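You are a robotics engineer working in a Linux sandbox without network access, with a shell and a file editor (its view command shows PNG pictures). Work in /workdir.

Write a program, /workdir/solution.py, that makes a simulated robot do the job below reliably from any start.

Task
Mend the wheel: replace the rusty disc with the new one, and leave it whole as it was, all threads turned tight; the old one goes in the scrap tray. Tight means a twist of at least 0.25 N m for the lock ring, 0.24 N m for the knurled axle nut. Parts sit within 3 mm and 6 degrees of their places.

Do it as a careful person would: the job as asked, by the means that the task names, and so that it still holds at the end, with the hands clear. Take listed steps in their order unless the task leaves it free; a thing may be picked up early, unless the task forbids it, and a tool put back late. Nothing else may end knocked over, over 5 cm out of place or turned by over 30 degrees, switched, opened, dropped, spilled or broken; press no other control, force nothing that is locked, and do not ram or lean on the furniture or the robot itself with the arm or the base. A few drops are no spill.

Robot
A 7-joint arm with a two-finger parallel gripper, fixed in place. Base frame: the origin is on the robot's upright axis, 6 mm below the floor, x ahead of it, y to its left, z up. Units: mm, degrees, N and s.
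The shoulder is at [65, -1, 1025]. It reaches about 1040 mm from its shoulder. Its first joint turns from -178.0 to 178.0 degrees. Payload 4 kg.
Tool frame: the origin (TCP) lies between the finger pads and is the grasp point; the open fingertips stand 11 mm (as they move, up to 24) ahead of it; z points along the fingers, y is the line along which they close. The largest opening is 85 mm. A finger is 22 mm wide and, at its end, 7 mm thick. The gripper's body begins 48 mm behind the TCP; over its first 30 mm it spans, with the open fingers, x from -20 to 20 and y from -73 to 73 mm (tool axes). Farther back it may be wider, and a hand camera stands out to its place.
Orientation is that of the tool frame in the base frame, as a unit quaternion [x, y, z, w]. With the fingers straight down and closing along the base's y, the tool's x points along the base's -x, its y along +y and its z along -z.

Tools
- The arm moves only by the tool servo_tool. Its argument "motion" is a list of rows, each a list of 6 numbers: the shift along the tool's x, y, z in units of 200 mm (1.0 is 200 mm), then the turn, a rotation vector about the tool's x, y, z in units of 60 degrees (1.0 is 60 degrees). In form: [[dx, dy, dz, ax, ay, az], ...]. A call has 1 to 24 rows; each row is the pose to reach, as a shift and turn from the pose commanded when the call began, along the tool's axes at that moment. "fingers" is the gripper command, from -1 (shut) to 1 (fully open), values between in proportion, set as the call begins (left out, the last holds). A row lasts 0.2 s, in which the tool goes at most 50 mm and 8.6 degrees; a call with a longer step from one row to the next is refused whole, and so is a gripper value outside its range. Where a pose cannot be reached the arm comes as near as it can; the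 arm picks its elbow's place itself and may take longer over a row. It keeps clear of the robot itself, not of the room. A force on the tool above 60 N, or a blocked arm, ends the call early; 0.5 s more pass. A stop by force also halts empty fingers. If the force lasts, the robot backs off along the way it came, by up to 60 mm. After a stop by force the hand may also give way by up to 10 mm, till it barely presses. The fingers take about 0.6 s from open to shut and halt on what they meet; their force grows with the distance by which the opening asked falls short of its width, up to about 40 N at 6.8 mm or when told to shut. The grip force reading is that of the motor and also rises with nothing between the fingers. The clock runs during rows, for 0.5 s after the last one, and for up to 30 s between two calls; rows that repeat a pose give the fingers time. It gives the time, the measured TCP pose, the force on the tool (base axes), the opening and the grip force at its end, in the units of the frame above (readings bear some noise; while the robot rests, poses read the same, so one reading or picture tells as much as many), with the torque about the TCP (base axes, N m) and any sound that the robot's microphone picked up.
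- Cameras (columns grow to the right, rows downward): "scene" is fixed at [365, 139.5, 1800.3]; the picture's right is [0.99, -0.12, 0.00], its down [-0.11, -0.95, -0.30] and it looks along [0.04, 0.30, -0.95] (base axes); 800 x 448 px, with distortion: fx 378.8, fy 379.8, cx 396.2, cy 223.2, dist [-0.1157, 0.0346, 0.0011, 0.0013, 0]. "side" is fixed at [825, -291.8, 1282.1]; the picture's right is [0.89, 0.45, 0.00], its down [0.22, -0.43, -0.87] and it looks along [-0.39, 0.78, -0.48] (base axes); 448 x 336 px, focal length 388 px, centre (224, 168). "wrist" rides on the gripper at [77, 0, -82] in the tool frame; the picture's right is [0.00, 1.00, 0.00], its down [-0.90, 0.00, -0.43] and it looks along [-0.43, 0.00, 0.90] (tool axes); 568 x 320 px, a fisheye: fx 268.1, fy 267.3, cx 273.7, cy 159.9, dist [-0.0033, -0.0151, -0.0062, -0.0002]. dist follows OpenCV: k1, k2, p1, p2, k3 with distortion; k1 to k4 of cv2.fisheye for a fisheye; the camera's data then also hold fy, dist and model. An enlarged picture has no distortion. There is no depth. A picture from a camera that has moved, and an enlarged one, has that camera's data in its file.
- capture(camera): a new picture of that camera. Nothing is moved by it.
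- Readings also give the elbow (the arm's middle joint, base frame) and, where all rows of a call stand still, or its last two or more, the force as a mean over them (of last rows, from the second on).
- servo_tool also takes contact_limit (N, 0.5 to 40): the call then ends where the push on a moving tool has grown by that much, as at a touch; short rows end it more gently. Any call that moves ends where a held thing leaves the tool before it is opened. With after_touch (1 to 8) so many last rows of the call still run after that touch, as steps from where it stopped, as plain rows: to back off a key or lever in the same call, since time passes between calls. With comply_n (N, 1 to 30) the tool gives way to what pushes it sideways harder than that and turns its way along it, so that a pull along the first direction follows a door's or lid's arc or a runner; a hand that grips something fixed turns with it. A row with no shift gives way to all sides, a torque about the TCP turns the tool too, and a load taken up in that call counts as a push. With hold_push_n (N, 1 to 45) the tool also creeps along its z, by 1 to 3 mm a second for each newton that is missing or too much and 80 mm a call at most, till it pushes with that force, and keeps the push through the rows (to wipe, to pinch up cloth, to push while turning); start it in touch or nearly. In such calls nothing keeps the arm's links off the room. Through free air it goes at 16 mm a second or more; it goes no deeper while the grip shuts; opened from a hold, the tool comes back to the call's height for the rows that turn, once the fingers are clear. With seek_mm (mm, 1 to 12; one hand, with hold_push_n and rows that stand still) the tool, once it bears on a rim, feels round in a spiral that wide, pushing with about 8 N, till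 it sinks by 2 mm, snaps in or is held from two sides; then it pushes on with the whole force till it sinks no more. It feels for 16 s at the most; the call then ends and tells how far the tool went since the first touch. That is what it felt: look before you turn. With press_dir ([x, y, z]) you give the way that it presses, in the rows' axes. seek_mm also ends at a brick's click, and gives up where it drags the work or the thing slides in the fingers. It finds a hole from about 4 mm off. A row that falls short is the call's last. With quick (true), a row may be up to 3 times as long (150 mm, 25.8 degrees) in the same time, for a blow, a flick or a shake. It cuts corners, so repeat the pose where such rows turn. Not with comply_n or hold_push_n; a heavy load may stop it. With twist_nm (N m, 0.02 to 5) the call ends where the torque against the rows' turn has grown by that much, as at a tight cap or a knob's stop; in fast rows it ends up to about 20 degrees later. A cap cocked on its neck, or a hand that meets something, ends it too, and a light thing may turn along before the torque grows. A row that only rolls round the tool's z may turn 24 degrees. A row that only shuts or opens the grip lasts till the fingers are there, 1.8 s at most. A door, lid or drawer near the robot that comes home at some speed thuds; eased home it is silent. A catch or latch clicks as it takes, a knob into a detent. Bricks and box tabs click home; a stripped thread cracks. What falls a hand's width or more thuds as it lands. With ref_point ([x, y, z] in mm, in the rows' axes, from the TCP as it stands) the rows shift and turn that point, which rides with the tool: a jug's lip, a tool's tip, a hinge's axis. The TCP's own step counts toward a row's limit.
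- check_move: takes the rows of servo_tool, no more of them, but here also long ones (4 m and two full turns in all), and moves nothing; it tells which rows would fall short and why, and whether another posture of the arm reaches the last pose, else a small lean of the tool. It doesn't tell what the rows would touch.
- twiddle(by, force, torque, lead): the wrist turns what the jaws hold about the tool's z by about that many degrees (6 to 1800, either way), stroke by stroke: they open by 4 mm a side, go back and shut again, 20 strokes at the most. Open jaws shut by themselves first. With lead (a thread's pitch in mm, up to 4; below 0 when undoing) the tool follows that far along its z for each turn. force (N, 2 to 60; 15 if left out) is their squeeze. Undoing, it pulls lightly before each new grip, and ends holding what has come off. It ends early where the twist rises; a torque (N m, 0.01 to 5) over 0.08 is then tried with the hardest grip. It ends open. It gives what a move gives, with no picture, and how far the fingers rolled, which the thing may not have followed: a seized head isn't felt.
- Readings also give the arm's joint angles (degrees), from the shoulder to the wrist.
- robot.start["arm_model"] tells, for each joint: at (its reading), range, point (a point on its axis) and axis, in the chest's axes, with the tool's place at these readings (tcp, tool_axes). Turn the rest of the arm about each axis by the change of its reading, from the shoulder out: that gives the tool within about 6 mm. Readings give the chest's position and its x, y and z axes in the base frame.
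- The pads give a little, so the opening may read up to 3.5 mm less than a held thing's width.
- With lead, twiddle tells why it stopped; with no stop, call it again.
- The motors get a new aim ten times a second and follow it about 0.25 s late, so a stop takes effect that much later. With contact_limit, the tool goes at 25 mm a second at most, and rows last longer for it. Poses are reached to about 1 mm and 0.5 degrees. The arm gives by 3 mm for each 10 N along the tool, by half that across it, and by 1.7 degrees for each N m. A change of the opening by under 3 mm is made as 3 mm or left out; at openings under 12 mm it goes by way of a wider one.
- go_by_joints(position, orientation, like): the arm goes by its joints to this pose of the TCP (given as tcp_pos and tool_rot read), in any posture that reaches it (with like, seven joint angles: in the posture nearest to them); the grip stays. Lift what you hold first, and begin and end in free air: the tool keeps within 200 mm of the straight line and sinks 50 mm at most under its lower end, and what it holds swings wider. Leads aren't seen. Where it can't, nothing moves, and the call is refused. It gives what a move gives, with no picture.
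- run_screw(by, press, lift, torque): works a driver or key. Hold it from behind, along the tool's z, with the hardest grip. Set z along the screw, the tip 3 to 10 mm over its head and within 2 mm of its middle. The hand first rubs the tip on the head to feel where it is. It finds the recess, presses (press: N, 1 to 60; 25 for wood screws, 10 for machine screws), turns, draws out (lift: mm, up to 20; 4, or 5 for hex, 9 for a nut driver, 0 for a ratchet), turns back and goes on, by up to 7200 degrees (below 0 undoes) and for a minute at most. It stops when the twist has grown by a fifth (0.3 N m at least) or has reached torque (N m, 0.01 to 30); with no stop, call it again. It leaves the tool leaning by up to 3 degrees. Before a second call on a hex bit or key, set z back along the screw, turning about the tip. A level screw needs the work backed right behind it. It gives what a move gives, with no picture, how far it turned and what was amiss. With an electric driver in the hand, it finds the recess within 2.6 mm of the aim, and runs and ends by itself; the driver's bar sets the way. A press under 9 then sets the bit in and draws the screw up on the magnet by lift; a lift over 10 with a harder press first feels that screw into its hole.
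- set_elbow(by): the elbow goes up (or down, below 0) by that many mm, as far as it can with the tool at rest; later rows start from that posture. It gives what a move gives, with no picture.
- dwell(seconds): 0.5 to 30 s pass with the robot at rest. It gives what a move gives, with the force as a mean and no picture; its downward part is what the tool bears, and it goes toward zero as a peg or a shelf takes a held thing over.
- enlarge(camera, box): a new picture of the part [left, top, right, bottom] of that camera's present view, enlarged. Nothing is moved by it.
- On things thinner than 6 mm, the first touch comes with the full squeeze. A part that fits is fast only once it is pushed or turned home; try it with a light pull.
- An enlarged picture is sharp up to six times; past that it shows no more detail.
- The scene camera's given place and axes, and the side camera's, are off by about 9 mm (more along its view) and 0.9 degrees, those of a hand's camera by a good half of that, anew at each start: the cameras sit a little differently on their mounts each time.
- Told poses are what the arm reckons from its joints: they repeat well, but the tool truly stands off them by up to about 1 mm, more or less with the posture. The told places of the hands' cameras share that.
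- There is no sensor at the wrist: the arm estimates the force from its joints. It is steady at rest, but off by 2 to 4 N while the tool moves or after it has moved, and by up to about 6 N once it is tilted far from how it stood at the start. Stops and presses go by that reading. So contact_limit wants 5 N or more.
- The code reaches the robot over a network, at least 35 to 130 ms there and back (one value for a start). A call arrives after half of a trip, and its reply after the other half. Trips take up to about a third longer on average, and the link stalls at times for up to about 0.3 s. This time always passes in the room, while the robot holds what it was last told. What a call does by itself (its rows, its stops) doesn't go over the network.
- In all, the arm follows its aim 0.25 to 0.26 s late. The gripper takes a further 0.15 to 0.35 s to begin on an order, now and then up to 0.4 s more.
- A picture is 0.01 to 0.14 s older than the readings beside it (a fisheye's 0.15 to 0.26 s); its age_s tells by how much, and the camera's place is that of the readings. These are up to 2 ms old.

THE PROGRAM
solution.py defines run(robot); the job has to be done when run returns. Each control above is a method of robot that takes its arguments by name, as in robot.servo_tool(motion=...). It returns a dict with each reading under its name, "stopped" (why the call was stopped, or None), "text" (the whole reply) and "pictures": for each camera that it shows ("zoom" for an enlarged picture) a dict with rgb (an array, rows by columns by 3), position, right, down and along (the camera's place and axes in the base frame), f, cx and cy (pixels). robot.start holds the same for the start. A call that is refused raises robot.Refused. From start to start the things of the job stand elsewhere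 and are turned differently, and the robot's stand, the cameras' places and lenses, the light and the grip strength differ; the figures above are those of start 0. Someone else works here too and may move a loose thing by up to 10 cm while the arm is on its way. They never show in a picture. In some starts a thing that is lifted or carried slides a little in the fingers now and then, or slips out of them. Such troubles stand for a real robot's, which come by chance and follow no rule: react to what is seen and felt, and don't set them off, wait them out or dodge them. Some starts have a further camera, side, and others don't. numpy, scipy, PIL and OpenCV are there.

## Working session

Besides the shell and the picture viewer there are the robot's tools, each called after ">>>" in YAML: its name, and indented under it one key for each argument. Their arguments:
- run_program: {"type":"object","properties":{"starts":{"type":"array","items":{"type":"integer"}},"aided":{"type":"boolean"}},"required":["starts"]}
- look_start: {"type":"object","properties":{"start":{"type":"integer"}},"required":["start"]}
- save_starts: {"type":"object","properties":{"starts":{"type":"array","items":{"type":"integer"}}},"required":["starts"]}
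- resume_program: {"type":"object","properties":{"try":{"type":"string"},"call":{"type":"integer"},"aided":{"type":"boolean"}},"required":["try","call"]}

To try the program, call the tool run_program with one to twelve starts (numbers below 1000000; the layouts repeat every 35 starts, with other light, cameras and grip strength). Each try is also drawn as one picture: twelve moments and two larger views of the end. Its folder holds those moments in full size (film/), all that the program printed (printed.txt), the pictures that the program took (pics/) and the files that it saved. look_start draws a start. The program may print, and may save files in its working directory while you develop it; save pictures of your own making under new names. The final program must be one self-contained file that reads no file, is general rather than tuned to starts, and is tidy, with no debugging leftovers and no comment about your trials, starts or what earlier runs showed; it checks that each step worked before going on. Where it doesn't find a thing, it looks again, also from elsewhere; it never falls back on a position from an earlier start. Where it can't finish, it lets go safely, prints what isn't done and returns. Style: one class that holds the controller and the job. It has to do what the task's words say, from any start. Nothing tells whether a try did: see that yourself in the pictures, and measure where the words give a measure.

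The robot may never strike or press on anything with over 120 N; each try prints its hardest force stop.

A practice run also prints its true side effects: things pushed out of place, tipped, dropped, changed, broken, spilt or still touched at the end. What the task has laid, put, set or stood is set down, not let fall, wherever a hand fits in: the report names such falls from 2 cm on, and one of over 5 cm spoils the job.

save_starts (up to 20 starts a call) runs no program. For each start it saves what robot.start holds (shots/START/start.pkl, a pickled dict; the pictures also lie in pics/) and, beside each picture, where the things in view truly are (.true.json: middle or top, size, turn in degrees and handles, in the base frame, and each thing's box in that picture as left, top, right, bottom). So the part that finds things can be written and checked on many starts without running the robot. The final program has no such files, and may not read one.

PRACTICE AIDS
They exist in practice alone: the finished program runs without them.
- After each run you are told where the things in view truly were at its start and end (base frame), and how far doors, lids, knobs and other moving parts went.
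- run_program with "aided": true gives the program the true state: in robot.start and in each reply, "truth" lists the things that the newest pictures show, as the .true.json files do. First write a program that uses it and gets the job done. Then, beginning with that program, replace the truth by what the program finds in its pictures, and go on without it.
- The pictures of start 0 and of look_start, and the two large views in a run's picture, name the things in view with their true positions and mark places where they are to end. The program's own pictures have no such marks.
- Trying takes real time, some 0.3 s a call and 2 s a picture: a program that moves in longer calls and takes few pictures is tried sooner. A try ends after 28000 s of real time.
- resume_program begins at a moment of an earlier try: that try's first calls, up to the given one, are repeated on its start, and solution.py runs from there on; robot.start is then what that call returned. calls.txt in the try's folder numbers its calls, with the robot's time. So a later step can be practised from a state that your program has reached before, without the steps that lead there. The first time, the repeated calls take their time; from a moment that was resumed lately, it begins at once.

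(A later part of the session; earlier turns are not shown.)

View /workdir/runs/033_start122/film.png

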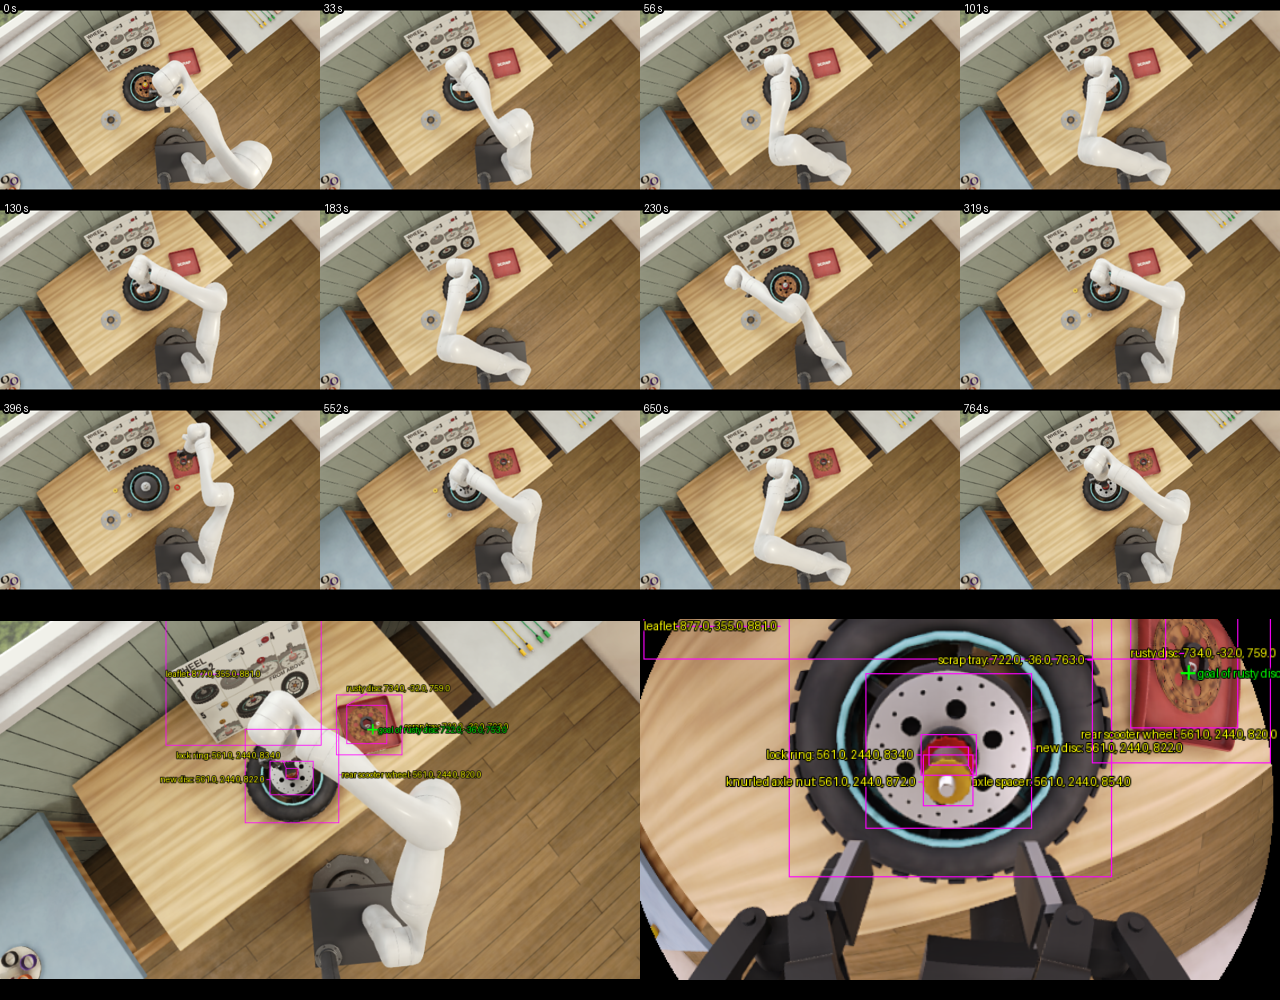

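```bash
cd /workdir && sed -n 1,460p solution.py
```

```text
"""Replaces the rusty brake disc of a scooter wheel that lies on a table.

Lengths are in mm, angles in degrees. Things are found by fitting models of their edges to
pictures; the hand's camera is calibrated on the wheel before anything is gripped.
"""
from collections import deque
from contextlib import suppress
from copy import copy
from itertools import product
from types import SimpleNamespace as Record

import cv2
import numpy as np
from scipy.spatial.transform import Rotation

UP = np.array([0.0, 0.0, 1.0])

# The wheel: the tyre's radii, and levels above the table on which it lies.
TYRE_BORE, TYRE_RADIUS, TYRE_TOP = 100.0, 160.0, 66.0
DISC_SEAT, RING_SEAT, SPACER_SEAT, NUT_SEAT, AXLE_TIP = 67.0, 79.0, 93.0, 117.0, 143.0

# The arm: its first joint, its links, and how far the hand turns either way from straight.
SHOULDER = np.array([60.0, 0.0, 1025.0])
UPPER_ARM, FOREARM, HAND = 421.0, 314.0, 310.0
SWING = 165.0
LEANS = (-30, 60)  # how far the hand can lean close above the table
LEAST_BEND = 30.0  # a wrist that is straighter than this may turn over
PALM = 46.5  # how far the axle may reach in behind the TCP

# Tints: the least and the most by which red outweighs green and blue, on a logarithmic scale.
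RED = (0.15, 0.1), (2, 2)
OCHRE = (-2, 0.17), (0.45, 2)
GREY = (-2, -2), (0.15, 0.25)
STEEL = (-2, -2), (0.15, 0.17)

USUAL_TABLE_HEIGHT = 740.0  # where the search begins; the true height is measured
FOUND, SURE = 0.6, 0.8  # shares of a model's edges that a picture has to show
TOUCH = 8.0  # N
PAD_GIVE = 0.6  # how far the fingertips yield at such a touch
ATTEMPTS = 12  # at each step of the job

# Twists in N m, with margins for the drift of the reading.
TIGHT = 0.4  # the least that a tight part has to bear
SNUG = 0.45  # ends a stroke
FIRM = 0.55  # ends the last twist, unless the fingers slip first


class WheelMender:
    """The controller and the job."""

    class Mishap(Exception):
        """A step went wrong in a way that a new attempt may put right."""

    def __init__(self, robot):
        self.robot = robot
        self.make_things()
        self.stack = [self.old_disc, self.ring, self.spacer, self.nut]
        self.held = self.hold = self.table = None
        self.camera_error = np.zeros(6)
        self.failed_grips = []
        self.idle_twists = deque(maxlen=20)
        self.cramped = False
        self.note(robot.dwell(seconds=0.5))
        self.adopt_pose()
        self.lens = self.look()
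        self.mount = Record(axes=self.tool.axes.T @ self.lens.axes,
                            origin=(self.lens.origin - self.tool.origin) @ self.tool.axes)

    # ---------------------------------------------------------------- models of the things

    @staticmethod
    def circle(radius, z, count, centre=(0.0, 0.0), flutes=0):
        """A level circle as short segments, shaped (count, 2, 3); wavy if it has flutes."""
        angle = np.linspace(0, 2 * np.pi, count, endpoint=False)[:, None] + [0, 0.01]
        radius = radius * (0.975 + 0.025 * np.cos(flutes * angle))
        return np.stack([centre[0] + radius * np.cos(angle), centre[1] + radius * np.sin(angle),
                         np.full(angle.shape, z)], axis=-1)

    @staticmethod
    def polygon(sides, across, z, count):
        """The middle stretches of the sides of a level regular polygon, as short segments."""
        normal = np.exp(2j * np.pi * np.arange(sides) / sides)[:, None, None]
        along = np.linspace(-0.8, 0.8, count)[:, None] + [0, 0.01]
        points = (normal * across / 2 * (1 + 1j * along * np.tan(np.pi / sides))).reshape(-1, 2)
        return np.stack([points.real, points.imag, np.full(points.shape, z)], axis=-1)

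    @staticmethod
    def thing(name, edges, sketch, solids, period, flank=0.0, **facts):
        """A thing with its pose. Its sketch looks the same however it is spun, its solids are
        coaxial tubes (inner, outer, low, high), flank is the radius of its silhouette, and its
        tint shows along its skin."""
        return Record(name=name, edges=np.vstack(edges), sketch=np.vstack(sketch), solids=solids,
                      period=period, flank=flank, radius=max(solid[1] for solid in solids),
                      axes=np.eye(3), origin=None, level=facts.get("seat"), lost=False, **facts)

    def make_collar(self, name, radius, bore, height, flutes, chamfers, **facts):
        """A fluted nut or ring, or a plain spacer, with its bore's lower and upper chamfers."""
        count = 6 * flutes or 60
        edges, sketch = [], []
        for face, inward, chamfer in zip((0.0, height), (1, -1), chamfers):
            sketch += [self.circle(0.98 * radius, face, 48), self.circle(bore, face, 24)]
            edges += [self.circle(radius - 0.48, face, count, flutes=flutes),
                      self.circle(radius, face + 0.55 * inward, count, flutes=flutes)]
            edges += [self.circle(bore, face + chamfer * inward, count, flutes=flutes)]
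            if chamfer:
                edges += [self.circle(bore + chamfer, face, count, flutes=flutes)]
        solid = (bore + 0.2, radius * (0.955 if flutes else 0.995), 0.2, height - 0.2)
        return self.thing(name, edges, sketch, [solid], 360 / flutes if flutes else 0,
                          0.995 * radius, width=2 * radius, height=height, grip_from=0.0,
                          skin=self.circle(0.8 * radius, height / 2, 24), steepest=90, **facts)

    def make_disc(self, name, worn):
        """A brake disc: a drilled plate under a boss with a hexagonal bore."""
        grooves = [self.circle(radius, 2, 30) for radius in (51, 59.8, 67.5)]
        rounds = [self.circle(70, 2, 90), self.circle(25, 12, 60)]
        edges = [*rounds, self.polygon(6, 31, 12, 6)]
        for k in range(24):
            way = np.array([np.cos(k * np.pi / 12), np.sin(k * np.pi / 12)])
            edges.append(self.circle(1.9, 2, 5, way * (63.6 if k % 2 else 56.05)))
            if k % 4 == 0:
                edges.append(self.circle(8, 2, 20, way * 39))
        sketch = [*rounds, *grooves * worn, self.circle(25, 2, 60), self.circle(16.3, 12, 20)]
        return self.thing(name, edges, sketch, [(16.5, 70, 0, 2), (16.5, 25, 0, 12)], 60,
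                          width=50.0, height=12.0, grip_from=2.0, steepest=75,
                          skin=np.vstack(grooves), tint=OCHRE if worn else STEEL,
                          seat=DISC_SEAT, pitch=0, thread=0)

    def make_things(self):
        self.nut = self.make_collar("axle nut", 16.0, 5.3, 13.0, 14, (0.95, 0),
                                    tint=OCHRE, seat=NUT_SEAT, pitch=1.5, thread=9.5)
        self.spacer = self.make_collar("spacer", 15.0, 5.41, 24.0, 0, (1.24, 1.24),
                                       tint=GREY, seat=SPACER_SEAT, pitch=0, thread=0)
        self.ring = self.make_collar("lock ring", 21.0, 12.35, 12.0, 18, (0.95, 0),
                                     tint=RED, seat=RING_SEAT, pitch=1.0, thread=3.5)
        self.old_disc = self.make_disc("rusty disc", worn=True)
        self.new_disc = self.make_disc("new disc", worn=False)
        brim = [self.polygon(4, 184.5, 28, 30)]
        self.tray = self.thing("scrap tray", brim, brim, [(95, 125, 0, 27)], 90, height=28.0,
                               skin=self.circle(80, 4, 36), tint=RED)
        rounds = [self.circle(30.7, 66.2, 72), self.circle(11.8, 91.6, 48),
                  self.circle(10.4, SPACER_SEAT, 48)]
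        self.hub = Record(level=0.0, sketch=np.vstack(rounds), edges=np.vstack([
            *rounds, self.polygon(6, 30, DISC_SEAT, 8), self.polygon(6, 30, 76.6, 8),
            self.polygon(6, 27, 78.3, 8)]))
        self.wheel = self.thing(
            "wheel", [self.circle(4.0, AXLE_TIP, 48)],
            [self.circle(92.5, 60, 60), self.circle(100, 60, 60), self.circle(156, 35, 60)],
            [(101, 150, 10, 58), (0, 75, 0, 57), (0, 30, 0, 66), (0, 14, 0, 77),
             (0, 11.8, 0, 92), (0, 5, 0, AXLE_TIP - 1)], 60, height=AXLE_TIP)
        self.things = [self.wheel, self.tray, self.old_disc, self.new_disc,
                       self.ring, self.spacer, self.nut]

    def assembly(self):
        """A model of the wheel with all that is on it; its disc or its bare hub shows its spin."""
        whole, centre = copy(self.wheel), self.stack[0] if self.stack else self.hub
        whole.edges = np.vstack([whole.edges, centre.edges + UP * centre.level])
        whole.sketch = np.vstack([whole.sketch[:120], centre.sketch + UP * centre.level])
        whole.solids = whole.solids + [(inner, outer, low + part.level, high + part.level)
                                       for part in self.stack
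                                       for inner, outer, low, high in part.solids]
        return whole

    def besides(self, thing=None):
        """The other things whose places are known; what is on the axle goes with the wheel."""
        own = [thing.name] if thing else []
        if own == [self.wheel.name]:
            own += [part.name for part in self.stack]
        return [other for other in self.things
                if other.name not in own and other.origin is not None and not other.lost]

    @staticmethod
    def middle(part):
        return part.origin + part.axes[:, 2] * part.height / 2

    def underside(self, part):
        """The height of a part's lowest point."""
        tilt = np.radians(self.tilt(part))
        return part.origin[2] + min(0, part.height * np.cos(tilt)) - part.radius * np.sin(tilt)

    @staticmethod
    def tilt(part):
        return np.degrees(np.arccos(np.clip(part.axes[2, 2], -1, 1)))

    # ---------------------------------------------------------------- seeing

    @staticmethod
    def turn(vector):
        """The rotation matrix of a rotation vector in degrees."""
        return Rotation.from_rotvec(vector, degrees=True).as_matrix()

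    @staticmethod
    def fingertips(opening):
        """How far the fingertips stand ahead of the TCP."""
        return 11 + 57.15 * (np.sqrt(1 - (opening / 114.3 - 0.094) ** 2) - 0.759)

    def hand_boxes(self, opening):
        """The gripper's body and fingers as boxes (low corner, high corner) in the tool frame."""
        half, tip = opening / 2, self.fingertips(opening)
        boxes = [((-22, -45, -110), (22, 45, -47))]
        for x, inner, outer, back, front in ((11.5, 0, 8, 39, 0), (9, 5, 17, 45, 8),
                                             (21, 0, 40, 90, 37)):
            boxes += [((-x, half + inner, tip - back), (x, half + outer, tip - front)),
                      ((-x, -half - outer, tip - back), (x, -half - inner, tip - front))]
        return np.array(boxes)

    @staticmethod
    def make_view(picture, tool=None):
        """A picture with its camera; tool is the hand's state if that camera rides on it."""
        image = 20 * np.sqrt(picture["rgb"].astype(np.float32) + 8)
        return Record(
            image=cv2.GaussianBlur(image, (0, 0), 0.8), tool=tool,
            fields={}, unexplained=np.ones(image.shape[:2], np.uint8),
            axes=np.column_stack([picture[k] for k in ("right", "down", "along")]),
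            origin=np.array(picture["position"], float),
            focal=np.array([picture["f"], picture.get("fy", picture["f"])]),
            centre=np.array([picture["cx"], picture["cy"]]),
            model=picture.get("model"), dist=picture.get("dist"))

    def eye(self, view):
        """The camera's axes and place, with the calibration of the hand's camera applied."""
        if view.tool is None:
            return view.axes, view.origin
        return (view.axes @ self.turn(self.camera_error[3:]),
                view.origin + view.axes @ self.camera_error[:3])

    def project(self, view, points):
        """The pixels (column, row) at which points of the base frame appear."""
        axes, origin = self.eye(view)
        x, y, z = np.moveaxis((points - origin) @ axes, -1, 0)
        if view.model == "fisheye":
            off = np.hypot(x, y) + 1e-9
            angle = np.arctan2(off, z)
            bent = np.minimum(angle, 1.3)
            scale = angle * np.polyval([*view.dist[::-1], 1], bent ** 2) / off
            u, v = x * scale, y * scale
        else:
            u, v = x / np.maximum(z, 1), y / np.maximum(z, 1)
            if view.dist is not None:
                k1, k2, p1, p2, k3 = view.dist
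                r2 = np.minimum(u * u + v * v, 2)
                scale = 1 + r2 * (k1 + r2 * (k2 + r2 * k3))
                u, v = (u * scale + 2 * p1 * u * v + p2 * (r2 + 2 * u * u),
                        v * scale + 2 * p2 * u * v + p1 * (r2 + 2 * v * v))
        return np.stack([u, v], axis=-1) * view.focal + view.centre

    @staticmethod
    def unhidden(eye, points, things):
        """Which points the things do not hide from an eye."""
        seen = np.ones(len(points), bool)
        for thing in things:
            start = (points - thing.origin) @ thing.axes
            ray = (eye - points) @ thing.axes + 1e-9
            a, b, c = (np.einsum("ij,ij->i", p[:, :2], q[:, :2])
                       for p, q in ((ray, ray), (ray, start), (start, start)))
            for inner, outer, low, high in thing.solids:
                ends = (np.array([[low + 0.35], [high - 0.35]]) - start[:, 2]) / ray[:, 2]
                first, last = np.maximum(ends.min(axis=0), 0), np.minimum(ends.max(axis=0), 1)
                t = np.array([np.clip(-b / a, first, last), first, last])
                off = a * t * t + 2 * b * t + c
                seen &= ~((last > first) & (off[0] < (outer - 0.35) ** 2)
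                          & (off.max(axis=0) > (inner + 0.35) ** 2))
        return seen

    def visible(self, view, points, things):
        """Which points are in the picture and hidden neither by the things nor by the hand."""
        eye = self.eye(view)[1]
        pixels = self.project(view, points)
        seen = self.unhidden(eye, points, things)
        seen &= ((pixels > 3) & (pixels < np.array(view.image.shape[1::-1]) - 4)).all(axis=1)
        if view.model == "fisheye":
            seen &= np.linalg.norm(pixels - view.centre, axis=1) < 1.02 * view.focal[0]
        if view.tool is not None:
            start = (points - view.tool.origin) @ view.tool.axes
            ray = (eye - points) @ view.tool.axes + 1e-9
            for low, high in self.hand_boxes(view.tool.opening):
                near, far = (low - 1 - start) / ray, (high + 1 - start) / ray
                seen &= (np.minimum(np.maximum(near, far).min(axis=1), 1)
                         < np.maximum(np.minimum(near, far).max(axis=1), 0))
        return seen

    def outline(self, view, thing, alone=False):
        """The thing's visible edges, or those that it would show if it were alone: their points,
        and the picture's unit normals there."""
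        segments, eye = thing.edges, self.eye(view)[1]
        x, y, _ = (eye - thing.origin) @ thing.axes
        if 0 < thing.flank < np.hypot(x, y) / 2:
            angle = np.arctan2(y, x) + np.arccos(thing.flank / np.hypot(x, y)) * np.array([-1, 1])
            feet = thing.flank * np.c_[np.cos(angle), np.sin(angle), 0 * angle]
            rungs = (np.arange(1, thing.height)[:, None] + [0, 0.01])[..., None] * UP
            segments = np.vstack([segments, feet[0] + rungs, feet[1] + rungs])
        segments = segments @ thing.axes.T + thing.origin
        segments = segments[self.unhidden(eye, segments[:, 0], [thing])]
        if not alone:
            segments = segments[self.visible(view, segments[:, 0], self.besides(thing))]
        ends = self.project(view, segments)
        normals = (ends[:, 1] - ends[:, 0])[:, ::-1] * [1, -1]
        return segments[:, 0], normals / (np.linalg.norm(normals, axis=1, keepdims=True) + 1e-12)

    def shown(self, view, thing):
        """The share of a thing's edges that are in view."""
        return len(self.outline(view, thing)[0]) / len(thing.edges)

    def resolution(self, view, point):
        """Pixels per millimetre at a point."""
        return view.focal[0] / np.linalg.norm(point - self.eye(view)[1])

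    @staticmethod
    def edge_field(view, shrink):
        """Edge directions of the shrunk picture, as doubled angles of length up to one."""
        if shrink not in view.fields:
            image = cv2.GaussianBlur(view.image, (0, 0), 0.7 * shrink)[::shrink, ::shrink]
            slope = (cv2.Sobel(image, -1, 1, 0) + 1j * cv2.Sobel(image, -1, 0, 1)) / 8
            doubled = (slope ** 2).sum(axis=2) * view.unexplained[::shrink, ::shrink]
            view.fields[shrink] = np.pad(doubled / (np.abs(doubled) + 20), 1)
        return view.fields[shrink]

    def edges_at(self, view, points, shrink=1):
        """The picture's edge directions at points of the base frame."""
        field = self.edge_field(view, shrink)
        pixels = self.project(view, points) / shrink + 1.5
        cells = np.clip(pixels, 0, np.array(field.shape[::-1]) - 1).astype(int)
        return field[cells[..., 1], cells[..., 0]]

    @staticmethod
    def grid(reach, step):
        """Shifts on a lattice, out to the given reach along each of three axes."""
        spans = [step * np.arange(-(r // step), r // step + 1) for r in reach]
        return np.stack(np.meshgrid(*spans, indexing="ij"), axis=-1).reshape(-1, 3)

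    def spins(self, thing, count):
        """The thing's axes, turned about its own axis through one period of its symmetry."""
        count = count if thing.period else 1
        return [thing.axes @ self.turn(UP * thing.period * k / count) for k in range(count)]

    def tumbles(self, limit, count=70):
        """Axes that tilt every way, evenly spread from upright to the limit."""
        k = np.arange(count if limit else 1)
        tilt = np.degrees(np.arccos(1 - k / (count - 1) * (1 - np.cos(np.radians(limit)))))
        return self.turn(np.c_[np.cos(2.4 * k), np.sin(2.4 * k), 0 * k] * tilt[:, None])

    def search(self, view, thing, edges, attitudes, middles, reach, step):
        """Guesses at a thing's pose, the best first: for each attitude and middle, a copy of it
        with these edges, shifted within reach to where it matches the picture best."""
        guesses, shifts = [], self.grid((reach, reach, 0), step)
        for axes, middle in product(attitudes, middles):
            guess = copy(thing)
            guess.edges, guess.axes = edges, axes
            guess.origin = middle - axes[:, 2] * thing.height / 2
            points, normals = self.outline(view, guess, alone=reach > 2 * thing.radius)
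            if len(points) > 0.15 * len(edges):
                some = np.linspace(0, len(points) - 1, 120).astype(int)
                shrink = max(1, round(0.6 * step * self.resolution(view, middle)))
                seen = self.edges_at(view, points[some] + shifts[:, None], shrink)
                wanted = (normals[some] @ [1, -1j]) ** 2
                match = (seen @ (wanted - wanted.mean())).real / len(some)
                match *= np.sqrt(len(points) / len(edges))
                guess.score, guess.origin = match.max(), guess.origin + shifts[match.argmax()]
                guesses.append(guess)
        return sorted(guesses, key=lambda guess: -guess.score)

    def edge_offsets(self, view, points, normals, reach):
        """How far along each normal the picture's likeliest edge lies, and its weight."""
        steps = np.arange(-reach - 1, reach + 2)
        profile = 0
        for side in (-1, 0, 1):
            start = self.project(view, points) + side * normals[:, ::-1] * [1, -1]
            line = (start[:, None] + steps[:, None] * normals[:, None]).astype(np.float32)
            profile += cv2.remap(view.image, line, None, cv2.INTER_LINEAR,
                                 borderMode=cv2.BORDER_REPLICATE)
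        slope = np.linalg.norm(profile[:, 2:] - profile[:, :-2], axis=2) / 6
        before, here, after = slope[:, :-2], slope[:, 1:-1], slope[:, 2:]
        offset = steps[2:-2] + 0.5 * (before - after) / np.minimum(before - 2 * here + after, -1e-6)
        strength = np.where((here >= before) & (here > after) & (here > 2), here, 0)
        rating = np.minimum(strength, 25) ** 0.7 * np.exp(-0.5 * (offset / (0.6 * reach)) ** 2)
        pick = np.arange(len(points)), rating.argmax(axis=1)
        return np.where(strength[pick] > 0, offset[pick], reach), np.minimum(strength[pick] / 12, 1)

    def refine(self, views, thing, reaches, sway, seen_at=None):
        """Draws the thing's pose onto the edges in the views, and scores the share of them found.

        sway is how far its tilt may be off. Given seen_at, where each view alone puts the thing,
        the camera's mount is fitted too.
        """
        calibrate = seen_at is not None
        mount_play, view_play = ([5, 1], 0.25) if calibrate else ([1e-4, 1e-4], 1e-3)
        prior = np.r_[10, 10, 10, sway, sway, 5, np.repeat(mount_play, 3),
                      np.full(3 * len(views), view_play)] ** -2.0
        total = np.zeros(len(prior))
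        if calibrate:
            total[12:] = (seen_at - thing.origin).ravel()
        for reach in reaches:
            rows, found = [], []
            for k, view in enumerate(views):
                own = slice(12 + 3 * k, 15 + 3 * k)
                points, normals = self.outline(view, thing)
                if len(points) < 0.15 * len(thing.edges):
                    continue
                points = points + total[own]
                scale = self.resolution(view, thing.origin)
                span = max(3, int(reach * scale) + 2)
                offsets, weights = self.edge_offsets(view, points, normals, span)
                moved = self.project(view, points[:, None] + 0.1 * np.eye(3))
                pull = np.einsum("nij,nj->ni", moved - self.project(view, points)[:, None],
                                 normals) / 0.1
                jacobian = np.zeros((len(points), len(prior)))
                jacobian[:, 0:3], jacobian[:, own] = pull, pull
                jacobian[:, 3:6] = np.radians(np.cross(points - thing.origin, pull))
                jacobian[:, 6:9] = -pull @ view.axes
                jacobian[:, 9:12] = -np.radians(np.cross(points - view.origin, pull)) @ view.axes
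                rows.append((jacobian, offsets, weights, np.full(len(points), max(0.5, span / 6))))
                aligned = (self.edges_at(view, points) * (normals @ [1, -1j]) ** 2).real > 0.4
                found.append(aligned & (np.abs(offsets) < 1 + 0.08 * scale))
            if not rows:
                thing.score = 0.0
                return
            jacobian, offsets, weights, spread = (np.concatenate(part) for part in zip(*rows))
            step = np.zeros(len(prior))
            for softness in (3, 3, 1, 1, 1, 1):
                misfit = (jacobian @ step - offsets) / (softness * spread)
                weighted = jacobian.T * (weights / (1 + misfit ** 2))
                step = np.linalg.solve(weighted @ jacobian + np.diag(prior),
                                       weighted @ offsets - prior * total)
            total += step
            thing.origin, thing.axes = thing.origin + step[0:3], self.turn(step[3:6]) @ thing.axes
            thing.score = np.concatenate(found).mean()
            if calibrate:
                self.camera_error = self.camera_error + step[6:12]

    def sketches(self, view, thing, middle, reach, lift, attitudes):
        """Rough guesses at a thing that lies within reach of a middle, and within lift in depth."""
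        ray = middle - self.eye(view)[1]
        depths = np.linspace(-lift, lift, 9) if len(attitudes) == 1 else np.r_[-0.7, 0, 0.7] * lift
        middles = middle + np.outer(depths, ray / np.linalg.norm(ray))
        return self.search(view, thing, thing.sketch, attitudes, middles, reach,
                           2 if thing.radius < 60 else 3)

    def fit(self, view, thing, reach, lift=6.0, tilt=0):
        """Finds a thing near its pose: level, or tilted up to a limit. Returns whether it did."""
        sway, fine = 5 if tilt else 1e-3, (1.2, 0.8, 0.5, 0.3, 0.2)
        best, favoured = copy(thing), 0.02 * thing.axes[:, 2] + 0.005 * UP
        if not tilt:
            best.axes = self.turn(UP * self.bearing(thing.axes[:, 0]))
        self.refine([view], best, fine, sway)
        guesses = [] if best.score > SURE else self.sketches(
            view, thing, self.middle(thing), reach, lift, self.tumbles(tilt))
        for guess in guesses[:8]:
            self.refine([view], guess, (3, 2, 2, 1, 1), sway)
            for flip in (0, 180) if tilt >= 90 else (0,):
                attitudes = self.spins(guess, 24) @ self.turn([flip, 0, 0])
                for spun in self.search(view, guess, thing.edges, attitudes,
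                                        [self.middle(guess)], 3, 1)[:1]:
                    self.refine([view], spun, fine, sway)
                    best = max(best, spun, key=lambda pose: pose.score + pose.axes[:, 2] @ favoured)
            if best.score > SURE:
                break
        if best.score > FOUND:
            thing.axes, thing.origin, thing.score = best.axes, best.origin, best.score
        return best.score > FOUND

    # ---------------------------------------------------------------- moving
```

```bash
cd /workdir && sed -n 460,900p solution.py
```

```text
    # ---------------------------------------------------------------- moving

    @staticmethod
    def wrap(angle, period=360.0):
        return (angle + period / 2) % period - period / 2

    @staticmethod
    def bearing(vector):
        return np.degrees(np.arctan2(vector[1], vector[0]))

    @staticmethod
    def apart(points, other):
        """The level distance between points."""
        return np.linalg.norm((points - other)[..., :2], axis=-1)

    def heading(self, point):
        """The direction of a point from the arm's first joint."""
        return self.bearing(point - SHOULDER)

    def attitude(self, yaw, lean=0.0):
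        """Tool axes with the camera towards yaw and the fingers leaning that way too."""
        return self.turn(UP * yaw) @ np.diag([1.0, -1.0, -1.0]) @ self.turn([0, lean, 0])

    @staticmethod
    def within_reach(point, axes):
        """The point, or if it is too far for the tool held so, the nearest one at its height."""
        wrist = point - HAND * axes[:, 2] - SHOULDER
        limit = np.sqrt((UPPER_ARM + FOREARM - 6) ** 2 - wrist[2] ** 2)
        return point - np.r_[wrist[:2], 0] * max(0, 1 - limit / np.linalg.norm(wrist[:2]))

    def reachable(self, point, axes):
        """Whether the arm, elbow up, can hold the tool so."""
        wrist = point - HAND * axes[:, 2] - SHOULDER
        span = np.linalg.norm(wrist)
        if not 380 < span < UPPER_ARM + FOREARM - 6:
            return False
        sag = np.degrees(np.arccos((span ** 2 + FOREARM ** 2 - UPPER_ARM ** 2)
                                   / (2 * span * FOREARM)))
        hinge = np.cross(UP, wrist)
        forearm = self.turn(hinge / np.linalg.norm(hinge) * sag) @ wrist / span
        return forearm @ axes[:, 2] > np.cos(np.radians(114))

    def note(self, reply):
        """Keeps a reply's readings; a held part rides with the tool."""
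        self.reading = reply
        self.tool = Record(axes=Rotation.from_quat(reply["tool_rot"]).as_matrix(),
                           origin=np.array(reply["tcp_pos"], float), opening=reply["grip_width"])
        if self.held:
            self.held.axes = self.tool.axes @ self.hold.axes
            self.held.origin = self.tool.origin + self.tool.axes @ self.hold.origin
        else:
            self.idle_twists.append(reply["wrist_torque"][2])

    def adopt_pose(self):
        """Takes the measured pose as the commanded one, with the yaw on the wrist's own turn."""
        axes = self.tool.axes
        near = self.heading(self.tool.origin) + self.reading["joint angles"][6]
        self.aim = Record(origin=self.tool.origin.copy(), axes=axes, checks=0,
                          yaw=near + self.wrap(self.bearing(axes[:, 1]) + 90 - near),
                          lean=np.degrees(np.arctan2(axes[2, 0], -axes[2, 2])))

    def rest(self):
        """Lets the arm settle in free air, and corrects the reckoning of the commanded pose."""
        self.note(self.robot.dwell(seconds=0.5))
        aim = self.aim
        aim.checks = min(aim.checks + 1, 4)
        twist = Rotation.from_matrix(self.tool.axes @ aim.axes.T).as_rotvec(degrees=True)
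        aim.origin = aim.origin + (self.tool.origin - aim.origin) / (aim.checks + 1)
        aim.axes = self.turn(twist / (aim.checks + 1)) @ aim.axes
        self.check_hold()

    def check_hold(self):
        if self.held and ("left the tool" in (self.reading["stopped"] or "")
                          or self.tool.opening < self.hold.width - 7):
            part, self.held = self.held, None
            part.lost = True
            raise self.Mishap(f"the {part.name} slipped out of the fingers")

    def servo(self, rows, **options):
        """Runs rows of shifts (mm) and turns (degrees); returns False if a limit ended them."""
        motion = np.array(rows, float) / [200, 200, 200, 60, 60, 60]
        self.note(self.robot.servo_tool(motion=motion.tolist(), **options))
        stop = self.reading["stopped"] or ""
        short = "out of reach" in self.reading["text"]
        self.cramped |= short
        if short or "hold_push_n" in options or (stop and "row's line" not in stop):
            self.adopt_pose()
        self.check_hold()
        if short or (stop and "asked" not in stop and "hold_push_n" not in options):
            raise self.Mishap(stop or "a pose was out of reach")
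        return not stop

    def follow(self, poses, **options):
        """Goes through poses (x, y, z, yaw, lean); returns False if a touch ended the move."""
        for first in range(0, len(poses), 20):
            aim, leg = self.aim, poses[first:first + 20]
            rows = [np.r_[(pose[:3] - aim.origin) @ aim.axes, Rotation.from_matrix(
                aim.axes.T @ self.attitude(*pose[3:])).as_rotvec(degrees=True)] for pose in leg]
            arrived, end = self.servo(rows, **options), leg[-1]
            if not arrived:
                start = np.r_[aim.origin, aim.yaw, aim.lean]
                way = end - start
                done = (self.tool.origin - aim.origin) @ way[:3] / (way[:3] @ way[:3] + 1e-9)
                end, aim.checks = start + way * np.clip(done, 0, 1), 0
            aim.origin, (aim.yaw, aim.lean), aim.axes = end[:3], end[3:], self.attitude(*end[3:])
            if not arrived:
                return False
        return True

    def line(self, point, yaw, lean, step):
        """Poses on the straight way to a goal; what is None stays as it is."""
        aim = self.aim
        start = np.r_[aim.origin, aim.yaw, aim.lean]
        way = np.r_[aim.origin if point is None else point, aim.yaw if yaw is None else yaw,
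                    aim.lean if lean is None else lean] - start
        count = int(max(np.linalg.norm(way[:3]) / step, np.linalg.norm(way[3:]) / 8)) + 1
        return start + way * np.arange(1, count + 1)[:, None] / count

    def move(self, point=None, yaw=None, lean=None, step=45.0, **options):
        return self.follow(self.line(point, yaw, lean, step), **options)

    def feel(self, point, step=4.0):
        """Moves slowly to a point; returns False if something was touched on the way."""
        return self.move(point, step=step, contact_limit=TOUCH)

    def clear_height(self, points, lean=0.0):
        """The least heights at which the TCP passes over everything at these points."""
        hang, girth = 26.0, self.tool.opening / 2 + 58 + 2 * max(abs(lean), abs(self.aim.lean))
        if self.held:
            hang = max(hang, self.tool.origin[2] - self.underside(self.held))
            girth = max(girth, self.held.radius + 28)
        tops = self.wheel.origin[2] + TYRE_TOP
        for thing in self.besides(self.held):
            middle = self.middle(thing)
            near = self.apart(points, middle) < girth + thing.radius * (thing is not self.wheel)
            tops = np.maximum(tops, near * (2 * middle[2] - self.underside(thing)))
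        return tops + hang + 12

    def pace(self):
        """The length of a row's step: parts are carried gently."""
        return 14.0 if self.held else 28.0

    def rise(self):
        height = self.clear_height(self.aim.origin)
        if self.aim.origin[2] < height - 4:
            self.move(self.within_reach(np.r_[self.aim.origin[:2], height], self.aim.axes),
                      step=self.pace())

    def swing_to(self, heading, floor):
        """Takes the arm's usual posture, close in and high over a table, towards a direction."""
        x, y, z = self.aim.origin
        self.move(self.within_reach(np.array([x, y, max(z, floor + 220)]), self.aim.axes))
        point = np.r_[(SHOULDER + 440 * self.turn(UP * heading)[:, 0])[:2], floor + 320]
        axes = Rotation.from_matrix(self.attitude(heading + 110))
        self.note(self.robot.go_by_joints(position=point.tolist(),
                                          orientation=axes.as_quat().tolist(),
                                          like=[heading, 20, 0, 85, 0, 75, 110]))
        self.adopt_pose()
        self.cramped = False

    def travel(self, point, yaw, lean=0.0):
        """Goes to a point, or as far over it as is clear, passing over the wheel and its axle."""
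        self.rise()
        if self.cramped or (self.reading["joint angles"][5] < LEAST_BEND and not self.held):
            self.swing_to(self.heading(self.aim.origin), self.wheel.origin[2])
        step = self.pace()
        point = np.r_[point[:2], max(point[2], self.clear_height(point, lean))]
        poses = self.line(self.within_reach(point, self.attitude(yaw, lean)), yaw, lean, step)
        need = self.clear_height(poses[:, :3], lean)
        if not self.held:
            need = np.maximum(need, poses[:, 2])
        need[0], need[-1] = max(need[0], self.aim.origin[2] - step), point[2]
        rows_apart = np.abs(np.subtract.outer(*[np.arange(len(poses))] * 2))
        poses[:, 2] = np.minimum((need - step * rows_apart).max(axis=1),
                                 self.aim.origin[2] + 34 * (rows_apart[0] + 1))
        for pose in poses:
            pose[:3] = self.within_reach(pose[:3], self.attitude(*pose[3:]))
        self.follow(poses)

    def roll(self, angle, rise=0.0, step=23.0, **options):
        """Turns the upright tool anticlockwise seen from above; False if a twist ended it."""
        count = int(abs(angle) / step) + 1
        rows = [np.array([0, 0, -rise, 0, 0, -angle]) * k / count for k in range(1, count + 1)]
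        if not self.servo(rows, **options):
            return False
        self.aim.origin = self.aim.origin - self.aim.axes[:, 2] * rise
        self.aim.axes, self.aim.yaw = self.aim.axes @ self.turn(-UP * angle), self.aim.yaw + angle
        return True

    def set_opening(self, opening):
        if abs(min(opening, 85) - self.tool.opening) > 3:
            self.servo([np.zeros(6)], fingers=float(np.clip(opening / 42.5 - 1, -1, 1)))

    def look(self, point=None, radius=None, settle=True):
        """A view from the hand: all of it, or enlarged round a point."""
        if settle:
            self.rest()
        if point is None:
            picture = self.robot.capture(camera="wrist")["pictures"]["wrist"]
            return self.make_view(picture, self.tool)
        lens = self.lens
        lens.axes = self.tool.axes @ self.mount.axes
        lens.origin = self.tool.origin + self.tool.axes @ self.mount.origin
        size = np.array(lens.image.shape[1::-1])
        half = int(np.clip(radius * self.resolution(lens, point), 45, size[1] // 2))
        margin = [half + 15, half]
        middle = np.clip(self.project(lens, point), margin, size - margin).astype(int)
        reply = self.robot.enlarge(camera="wrist", box=np.r_[middle - half, middle + half].tolist())
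        return self.make_view(reply["pictures"]["zoom"], self.tool)

    # ---------------------------------------------------------------- finding

    def distinct(self, guesses):
        """The best guess at each place, the best first."""
        kept = []
        for guess in sorted(guesses, key=lambda guess: -guess.score):
            if all(self.apart(guess.origin, other.origin) > guess.radius for other in kept):
                kept.append(guess)
        return kept

    def scan(self, view, thing, centre, reach, step, attitudes):
        """Rough guesses at a thing anywhere round a centre, the best first."""
        tile = step * (2 * round(50 / step) + 1)
        tiles = centre + self.grid((reach + tile / 2, reach + tile / 2, 0), tile)
        tiles = tiles[np.abs(self.apart(tiles, SHOULDER) - 650) < 350] + UP * thing.height / 2
        probes = self.grid((1, 1, 0), 1) * max(tile / 3, thing.radius)
        tiles = [middle for middle in tiles
                 if self.visible(view, middle + probes, self.besides(thing)).any()]
        guesses = self.search(view, thing, thing.sketch, attitudes, tiles, tile / 2, step)
        return self.distinct(guess for guess in guesses[:300] if self.plausible(view, guess))

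    def place_stack(self):
        for part in self.stack:
            part.origin = self.wheel.origin + UP * part.level

    def fit_wheel(self, view, near, lift=6.0):
        """Fits the wheel's pose near a place; returns whether it is there."""
        wheel, whole = self.wheel, self.assembly()
        whole.origin = near
        if not self.fit(view, whole, 27, lift):
            return False
        wheel.axes, wheel.origin = whole.axes, np.r_[whole.origin[:2], near[2]]
        if not self.table:
            wheel.origin = whole.origin
        self.place_stack()
        return True

    def spot_wheel(self, view, height):
        """Looks for the wheel all over a view of a table at about that height."""
        guesses = self.scan(view, self.wheel, np.r_[SHOULDER[:2], height], 900, 5, [np.eye(3)])
        return any(self.fit_wheel(self.look(guess.origin + UP * DISC_SEAT, 120, settle=False),
                                  guess.origin, 28) for guess in guesses[:2])

    def spot_tray(self, view):
        """Looks for the tray all over a view; three of its sides have to show."""
        tray, floor = self.tray, self.wheel.origin[2]
        centre = np.r_[view.tool.origin[:2], floor]
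        for guess in self.scan(view, tray, centre, 400, 4, self.spins(tray, 12))[:2]:
            fits = []
            for shift in self.grid((32, 32, 0), 8):
                fits.append(copy(guess))
                fits[-1].origin = guess.origin + shift
                self.refine([view], fits[-1], (6, 5, 4, 3, 2, 1, 0.5), 1e-3)
            best = max(fits, key=lambda fit: fit.score - 0.01 * abs(fit.origin[2] - floor))
            if (best.score > 0.88 and self.shown(view, best) > 0.65
                    and abs(best.origin[2] - floor) < 9 and self.plausible(view, best)):
                tray.axes, tray.origin = best.axes, np.r_[best.origin[:2], floor]
                return True
        return False

    def colours(self, view, points):
        """The logarithms of the picture's colours at points of the base frame."""
        pixels = np.clip(self.project(view, points) + 0.5, 0, np.array(view.image.shape[1::-1]) - 1)
        return np.log(view.image[pixels[:, 1].astype(int), pixels[:, 0].astype(int)])

    def has_tint(self, view, thing):
        """Whether the view shows a thing's colour at its place."""
        points = thing.skin[:, 0] @ thing.axes.T + thing.origin
        colours = self.colours(view, points[self.visible(view, points, self.besides(thing))])
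        excess, (least, most) = colours[:, :1] - colours[:, 1:], thing.tint
        return np.sum(((least < excess) & (excess < most)).all(axis=1)) > len(colours) / 2

    def can_lie(self, part):
        """Whether a part can rest so: on the table, the wheel or the axle, and inside nothing."""
        middle, floor = self.middle(part), self.wheel.origin[2]
        off = self.apart(middle, self.wheel.origin)
        if part.radius < 60 and (self.apart(self.table.beyond, middle) < 5).any():
            return False
        if TYRE_BORE < off < TYRE_RADIUS - 4 and middle[2] < floor + TYRE_TOP - 21:
            return False
        support = AXLE_TIP if off < 25 else RING_SEAT if off < TYRE_RADIUS + 20 else 28
        return -20 < self.underside(part) - floor < support + 18 and all(
            np.linalg.norm(middle - self.middle(other)) > 8
            for other in self.besides(part) if other not in (self.wheel, self.tray))

    def plausible(self, view, guess):
        """Whether a guess can be right, by its colour, its place and what shows of it."""
        if guess.name == self.wheel.name:
            return True
        if guess.name == self.tray.name:
            return self.has_tint(view, guess)
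        ray = self.eye(view)[1] - guess.origin
        facing = guess.radius < 60 or ray @ guess.axes[:, 2] > 0.4 * np.linalg.norm(ray)
        return (facing and self.can_lie(guess) and self.has_tint(view, guess)
                and self.shown(view, guess) > 0.3)

    def likely_places(self, view, part):
        """Guesses at a part on the table, the wheel or the axle, the best first."""
        wheel, likely = self.wheel.origin, []
        for other in map(copy, self.besides(part)):
            other.edges = np.vstack([other.edges, other.sketch])
            for pixel in self.project(view, self.outline(view, other)[0]).round().astype(int):
                cv2.circle(view.unexplained, pixel.tolist(), 2, 0, cv2.FILLED)
        for centre, reach in ((np.r_[view.tool.origin[:2], wheel[2] + part.radius / 5], 380),
                              (wheel + UP * TYRE_TOP, 100), (wheel + UP * (AXLE_TIP - 20), 0)):
            for guess in self.scan(view, part, centre, reach, 2.5 if part.radius < 60 else 4,
                                   self.tumbles(part.steepest, 30))[:2 + reach // 70]:
                closer = self.sketches(view, part, self.middle(guess), 4 + part.radius / 6, 24,
                                       self.tumbles(part.steepest))
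                likely += [guess for guess in closer[:10] if self.plausible(view, guess)][:1]
        return self.distinct(likely)

    def spot_part(self, view, part):
        """Looks for a part all over a view, and closely wherever it seems to be."""
        likely = self.likely_places(view, part)
        for guess in likely[:4]:
            close = self.look(self.middle(guess), part.radius + 20, settle=False)
            guess.edges = part.edges
            if self.fit(close, guess, 8, 16, part.steepest) and self.plausible(close, guess):
                part.axes, part.origin = guess.axes, guess.origin
                return True
        return False

    def overviews(self, point):
        """Wide views from high up, no farther out than the wheel: round a point first, then
        round the wheel and to its sides."""
        wheel = self.wheel.origin
        height = wheel[2] + 225
        sides = [SHOULDER + self.turn(UP * turn) @ (wheel - SHOULDER) for turn in (35, -35)]
        self.travel(np.r_[self.aim.origin[:2], height], self.aim.yaw)
        if not self.held:
            self.set_opening(85)
        for centre in (point, wheel, *sides):
            heading = self.heading(centre)
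            out = np.clip(self.apart(centre, SHOULDER), 440, self.apart(wheel, SHOULDER) + 60)
            station = np.r_[(SHOULDER + out * self.turn(UP * heading)[:, 0])[:2], height]
            for turn in sorted((-120, 0, 120), key=lambda turn: abs(heading + turn - self.aim.yaw)):
                self.travel(station, heading + turn)
                yield self.look()

    def locate(self, thing):
        """Finds a thing that is not where it was."""
        wheel = self.wheel
        thing.lost = True
        self.stack = [part for part in self.stack if part is not thing]
        for view in self.overviews(thing.origin):
            if (self.spot_wheel(view, wheel.origin[2]) if thing is wheel else
                    self.spot_tray(view) if thing is self.tray else self.spot_part(view, thing)):
                break
        else:
            raise LookupError(f"the {thing.name} was not found")
        thing.lost = False
        if thing in (self.nut, self.ring) and self.apart(thing.origin, wheel.origin) < 2.5:
            thing.level = thing.origin[2] - wheel.origin[2]
            if thing.level < thing.seat + thing.thread + 1.5:
                self.stack.append(thing)

    def find_wheel(self):
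        """Finds the wheel anywhere: the scene camera says where to look first."""
        scene = self.make_view(self.robot.capture(camera="scene")["pictures"]["scene"])
        centre = np.r_[SHOULDER[:2], USUAL_TABLE_HEIGHT]
        guesses = self.scan(scene, self.wheel, centre, 900, 6, [np.eye(3)])
        likeliest = [self.heading(guess.origin) for guess in guesses[:1]]
        for heading in likeliest + [45, 0, -45, 90, -90, 135]:
            self.swing_to(heading, centre[2])
            if self.spot_wheel(self.look(), centre[2]):
                return
        raise self.Mishap("the wheel was not found")

    def calibrate(self):
        """Finds the error of the camera's mount from views all round the axle, and the wheel's
        height by a touch on the axle's tip. Returns wide views of the table."""
        wheel, views, seen_at, wide = self.wheel, [], [], []
        heading = self.heading(wheel.origin)
        stations = [(turn, (0, 0, -210)) for turn in (110, 0, -110)]
        stations += [(-45, (-70, 70, -180)), (45, (-70, -70, -180)), (150, (0, 0, -180))]
        stations += [(turn, (0, 0, -158)) for turn in range(150, -151, -60)]
        for turn, offset in stations:
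            point = wheel.origin + self.attitude(heading + turn) @ offset
            self.move(point, heading + turn)
            view = self.look(wheel.origin + UP * 80, 85)
            if not self.fit_wheel(view, wheel.origin, 16):
                raise self.Mishap("the wheel was lost from view")
            views.append(view)
            seen_at.append(wheel.origin)
            wheel.origin = np.mean(seen_at, axis=0)
            if offset[2] < -200:
                wide.append(self.look(settle=False))
        whole = self.assembly()
        self.refine(views, whole, (2, 2, 2, 1, 1, 0.6, 0.4), 0.1, np.array(seen_at))
        if whole.score < SURE:
            self.camera_error = np.zeros(6)
            raise self.Mishap("the views of the wheel do not agree")
        wheel.origin = whole.origin
        self.move(wheel.origin + UP * (AXLE_TIP + 45), heading - 90)
        self.set_opening(0)
        if self.feel(wheel.origin + UP * (AXLE_TIP + 8), step=2.0):
            raise self.Mishap("the axle was not where it was seen")
        error = self.tool.origin[2] + PAD_GIVE - self.fingertips(0) - AXLE_TIP - wheel.origin[2]
        self.camera_error[:3] += error * UP @ views[0].axes
        wheel.origin = wheel.origin + error * UP
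        self.place_stack()
        self.rise()
        return wide

    def map_table(self, views):
        """Maps the bare table with the room at each place, what stands behind the wheel, and
        where there is no table to be seen."""
        cells = self.wheel.origin + self.grid((600, 600, 0), 5)
        open_ground = np.ones(len(cells), bool)
        for thing in self.besides():
            open_ground &= self.apart(cells, thing.origin) > thing.radius + 25
        round_wheel = self.apart(cells, self.wheel.origin) < 2 * TYRE_RADIUS
        votes = np.zeros(len(cells))
        for view in views:
            seen = open_ground & self.visible(view, cells, self.besides())
            colour = self.colours(view, cells)
            colour -= np.median(colour[seen & round_wheel], axis=0)
            shade = colour.mean(axis=1)
            plain = (np.abs(shade) < 0.17) & (np.abs(colour - shade[:, None]).max(axis=1) < 0.05)
            votes += seen * np.where(plain, 1.0, -0.9)
        foreign = (votes < 0).astype(np.uint8).reshape(round(np.sqrt(len(cells))), -1)
        foreign = cv2.morphologyEx(foreign, cv2.MORPH_OPEN, np.ones((3, 3), np.uint8))
        room = 5 * cv2.distanceTransform(1 - foreign, cv2.DIST_L2, 5).ravel()
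        behind = self.apart(cells, SHOULDER) - self.apart(self.wheel.origin, SHOULDER)
        beyond = (cv2.blur(100 * foreign, (15, 15)).ravel() > 60) | ((behind > 160) & (room < 50))
        self.table = Record(cells=cells[votes > 0], room=room[votes > 0],
                            tall=cells[(behind > 100) & (room == 5)], beyond=cells[beyond])

    def free_spot(self, part):
        """A bare place on the table, in reach and near the part, with room for the fingers."""
```

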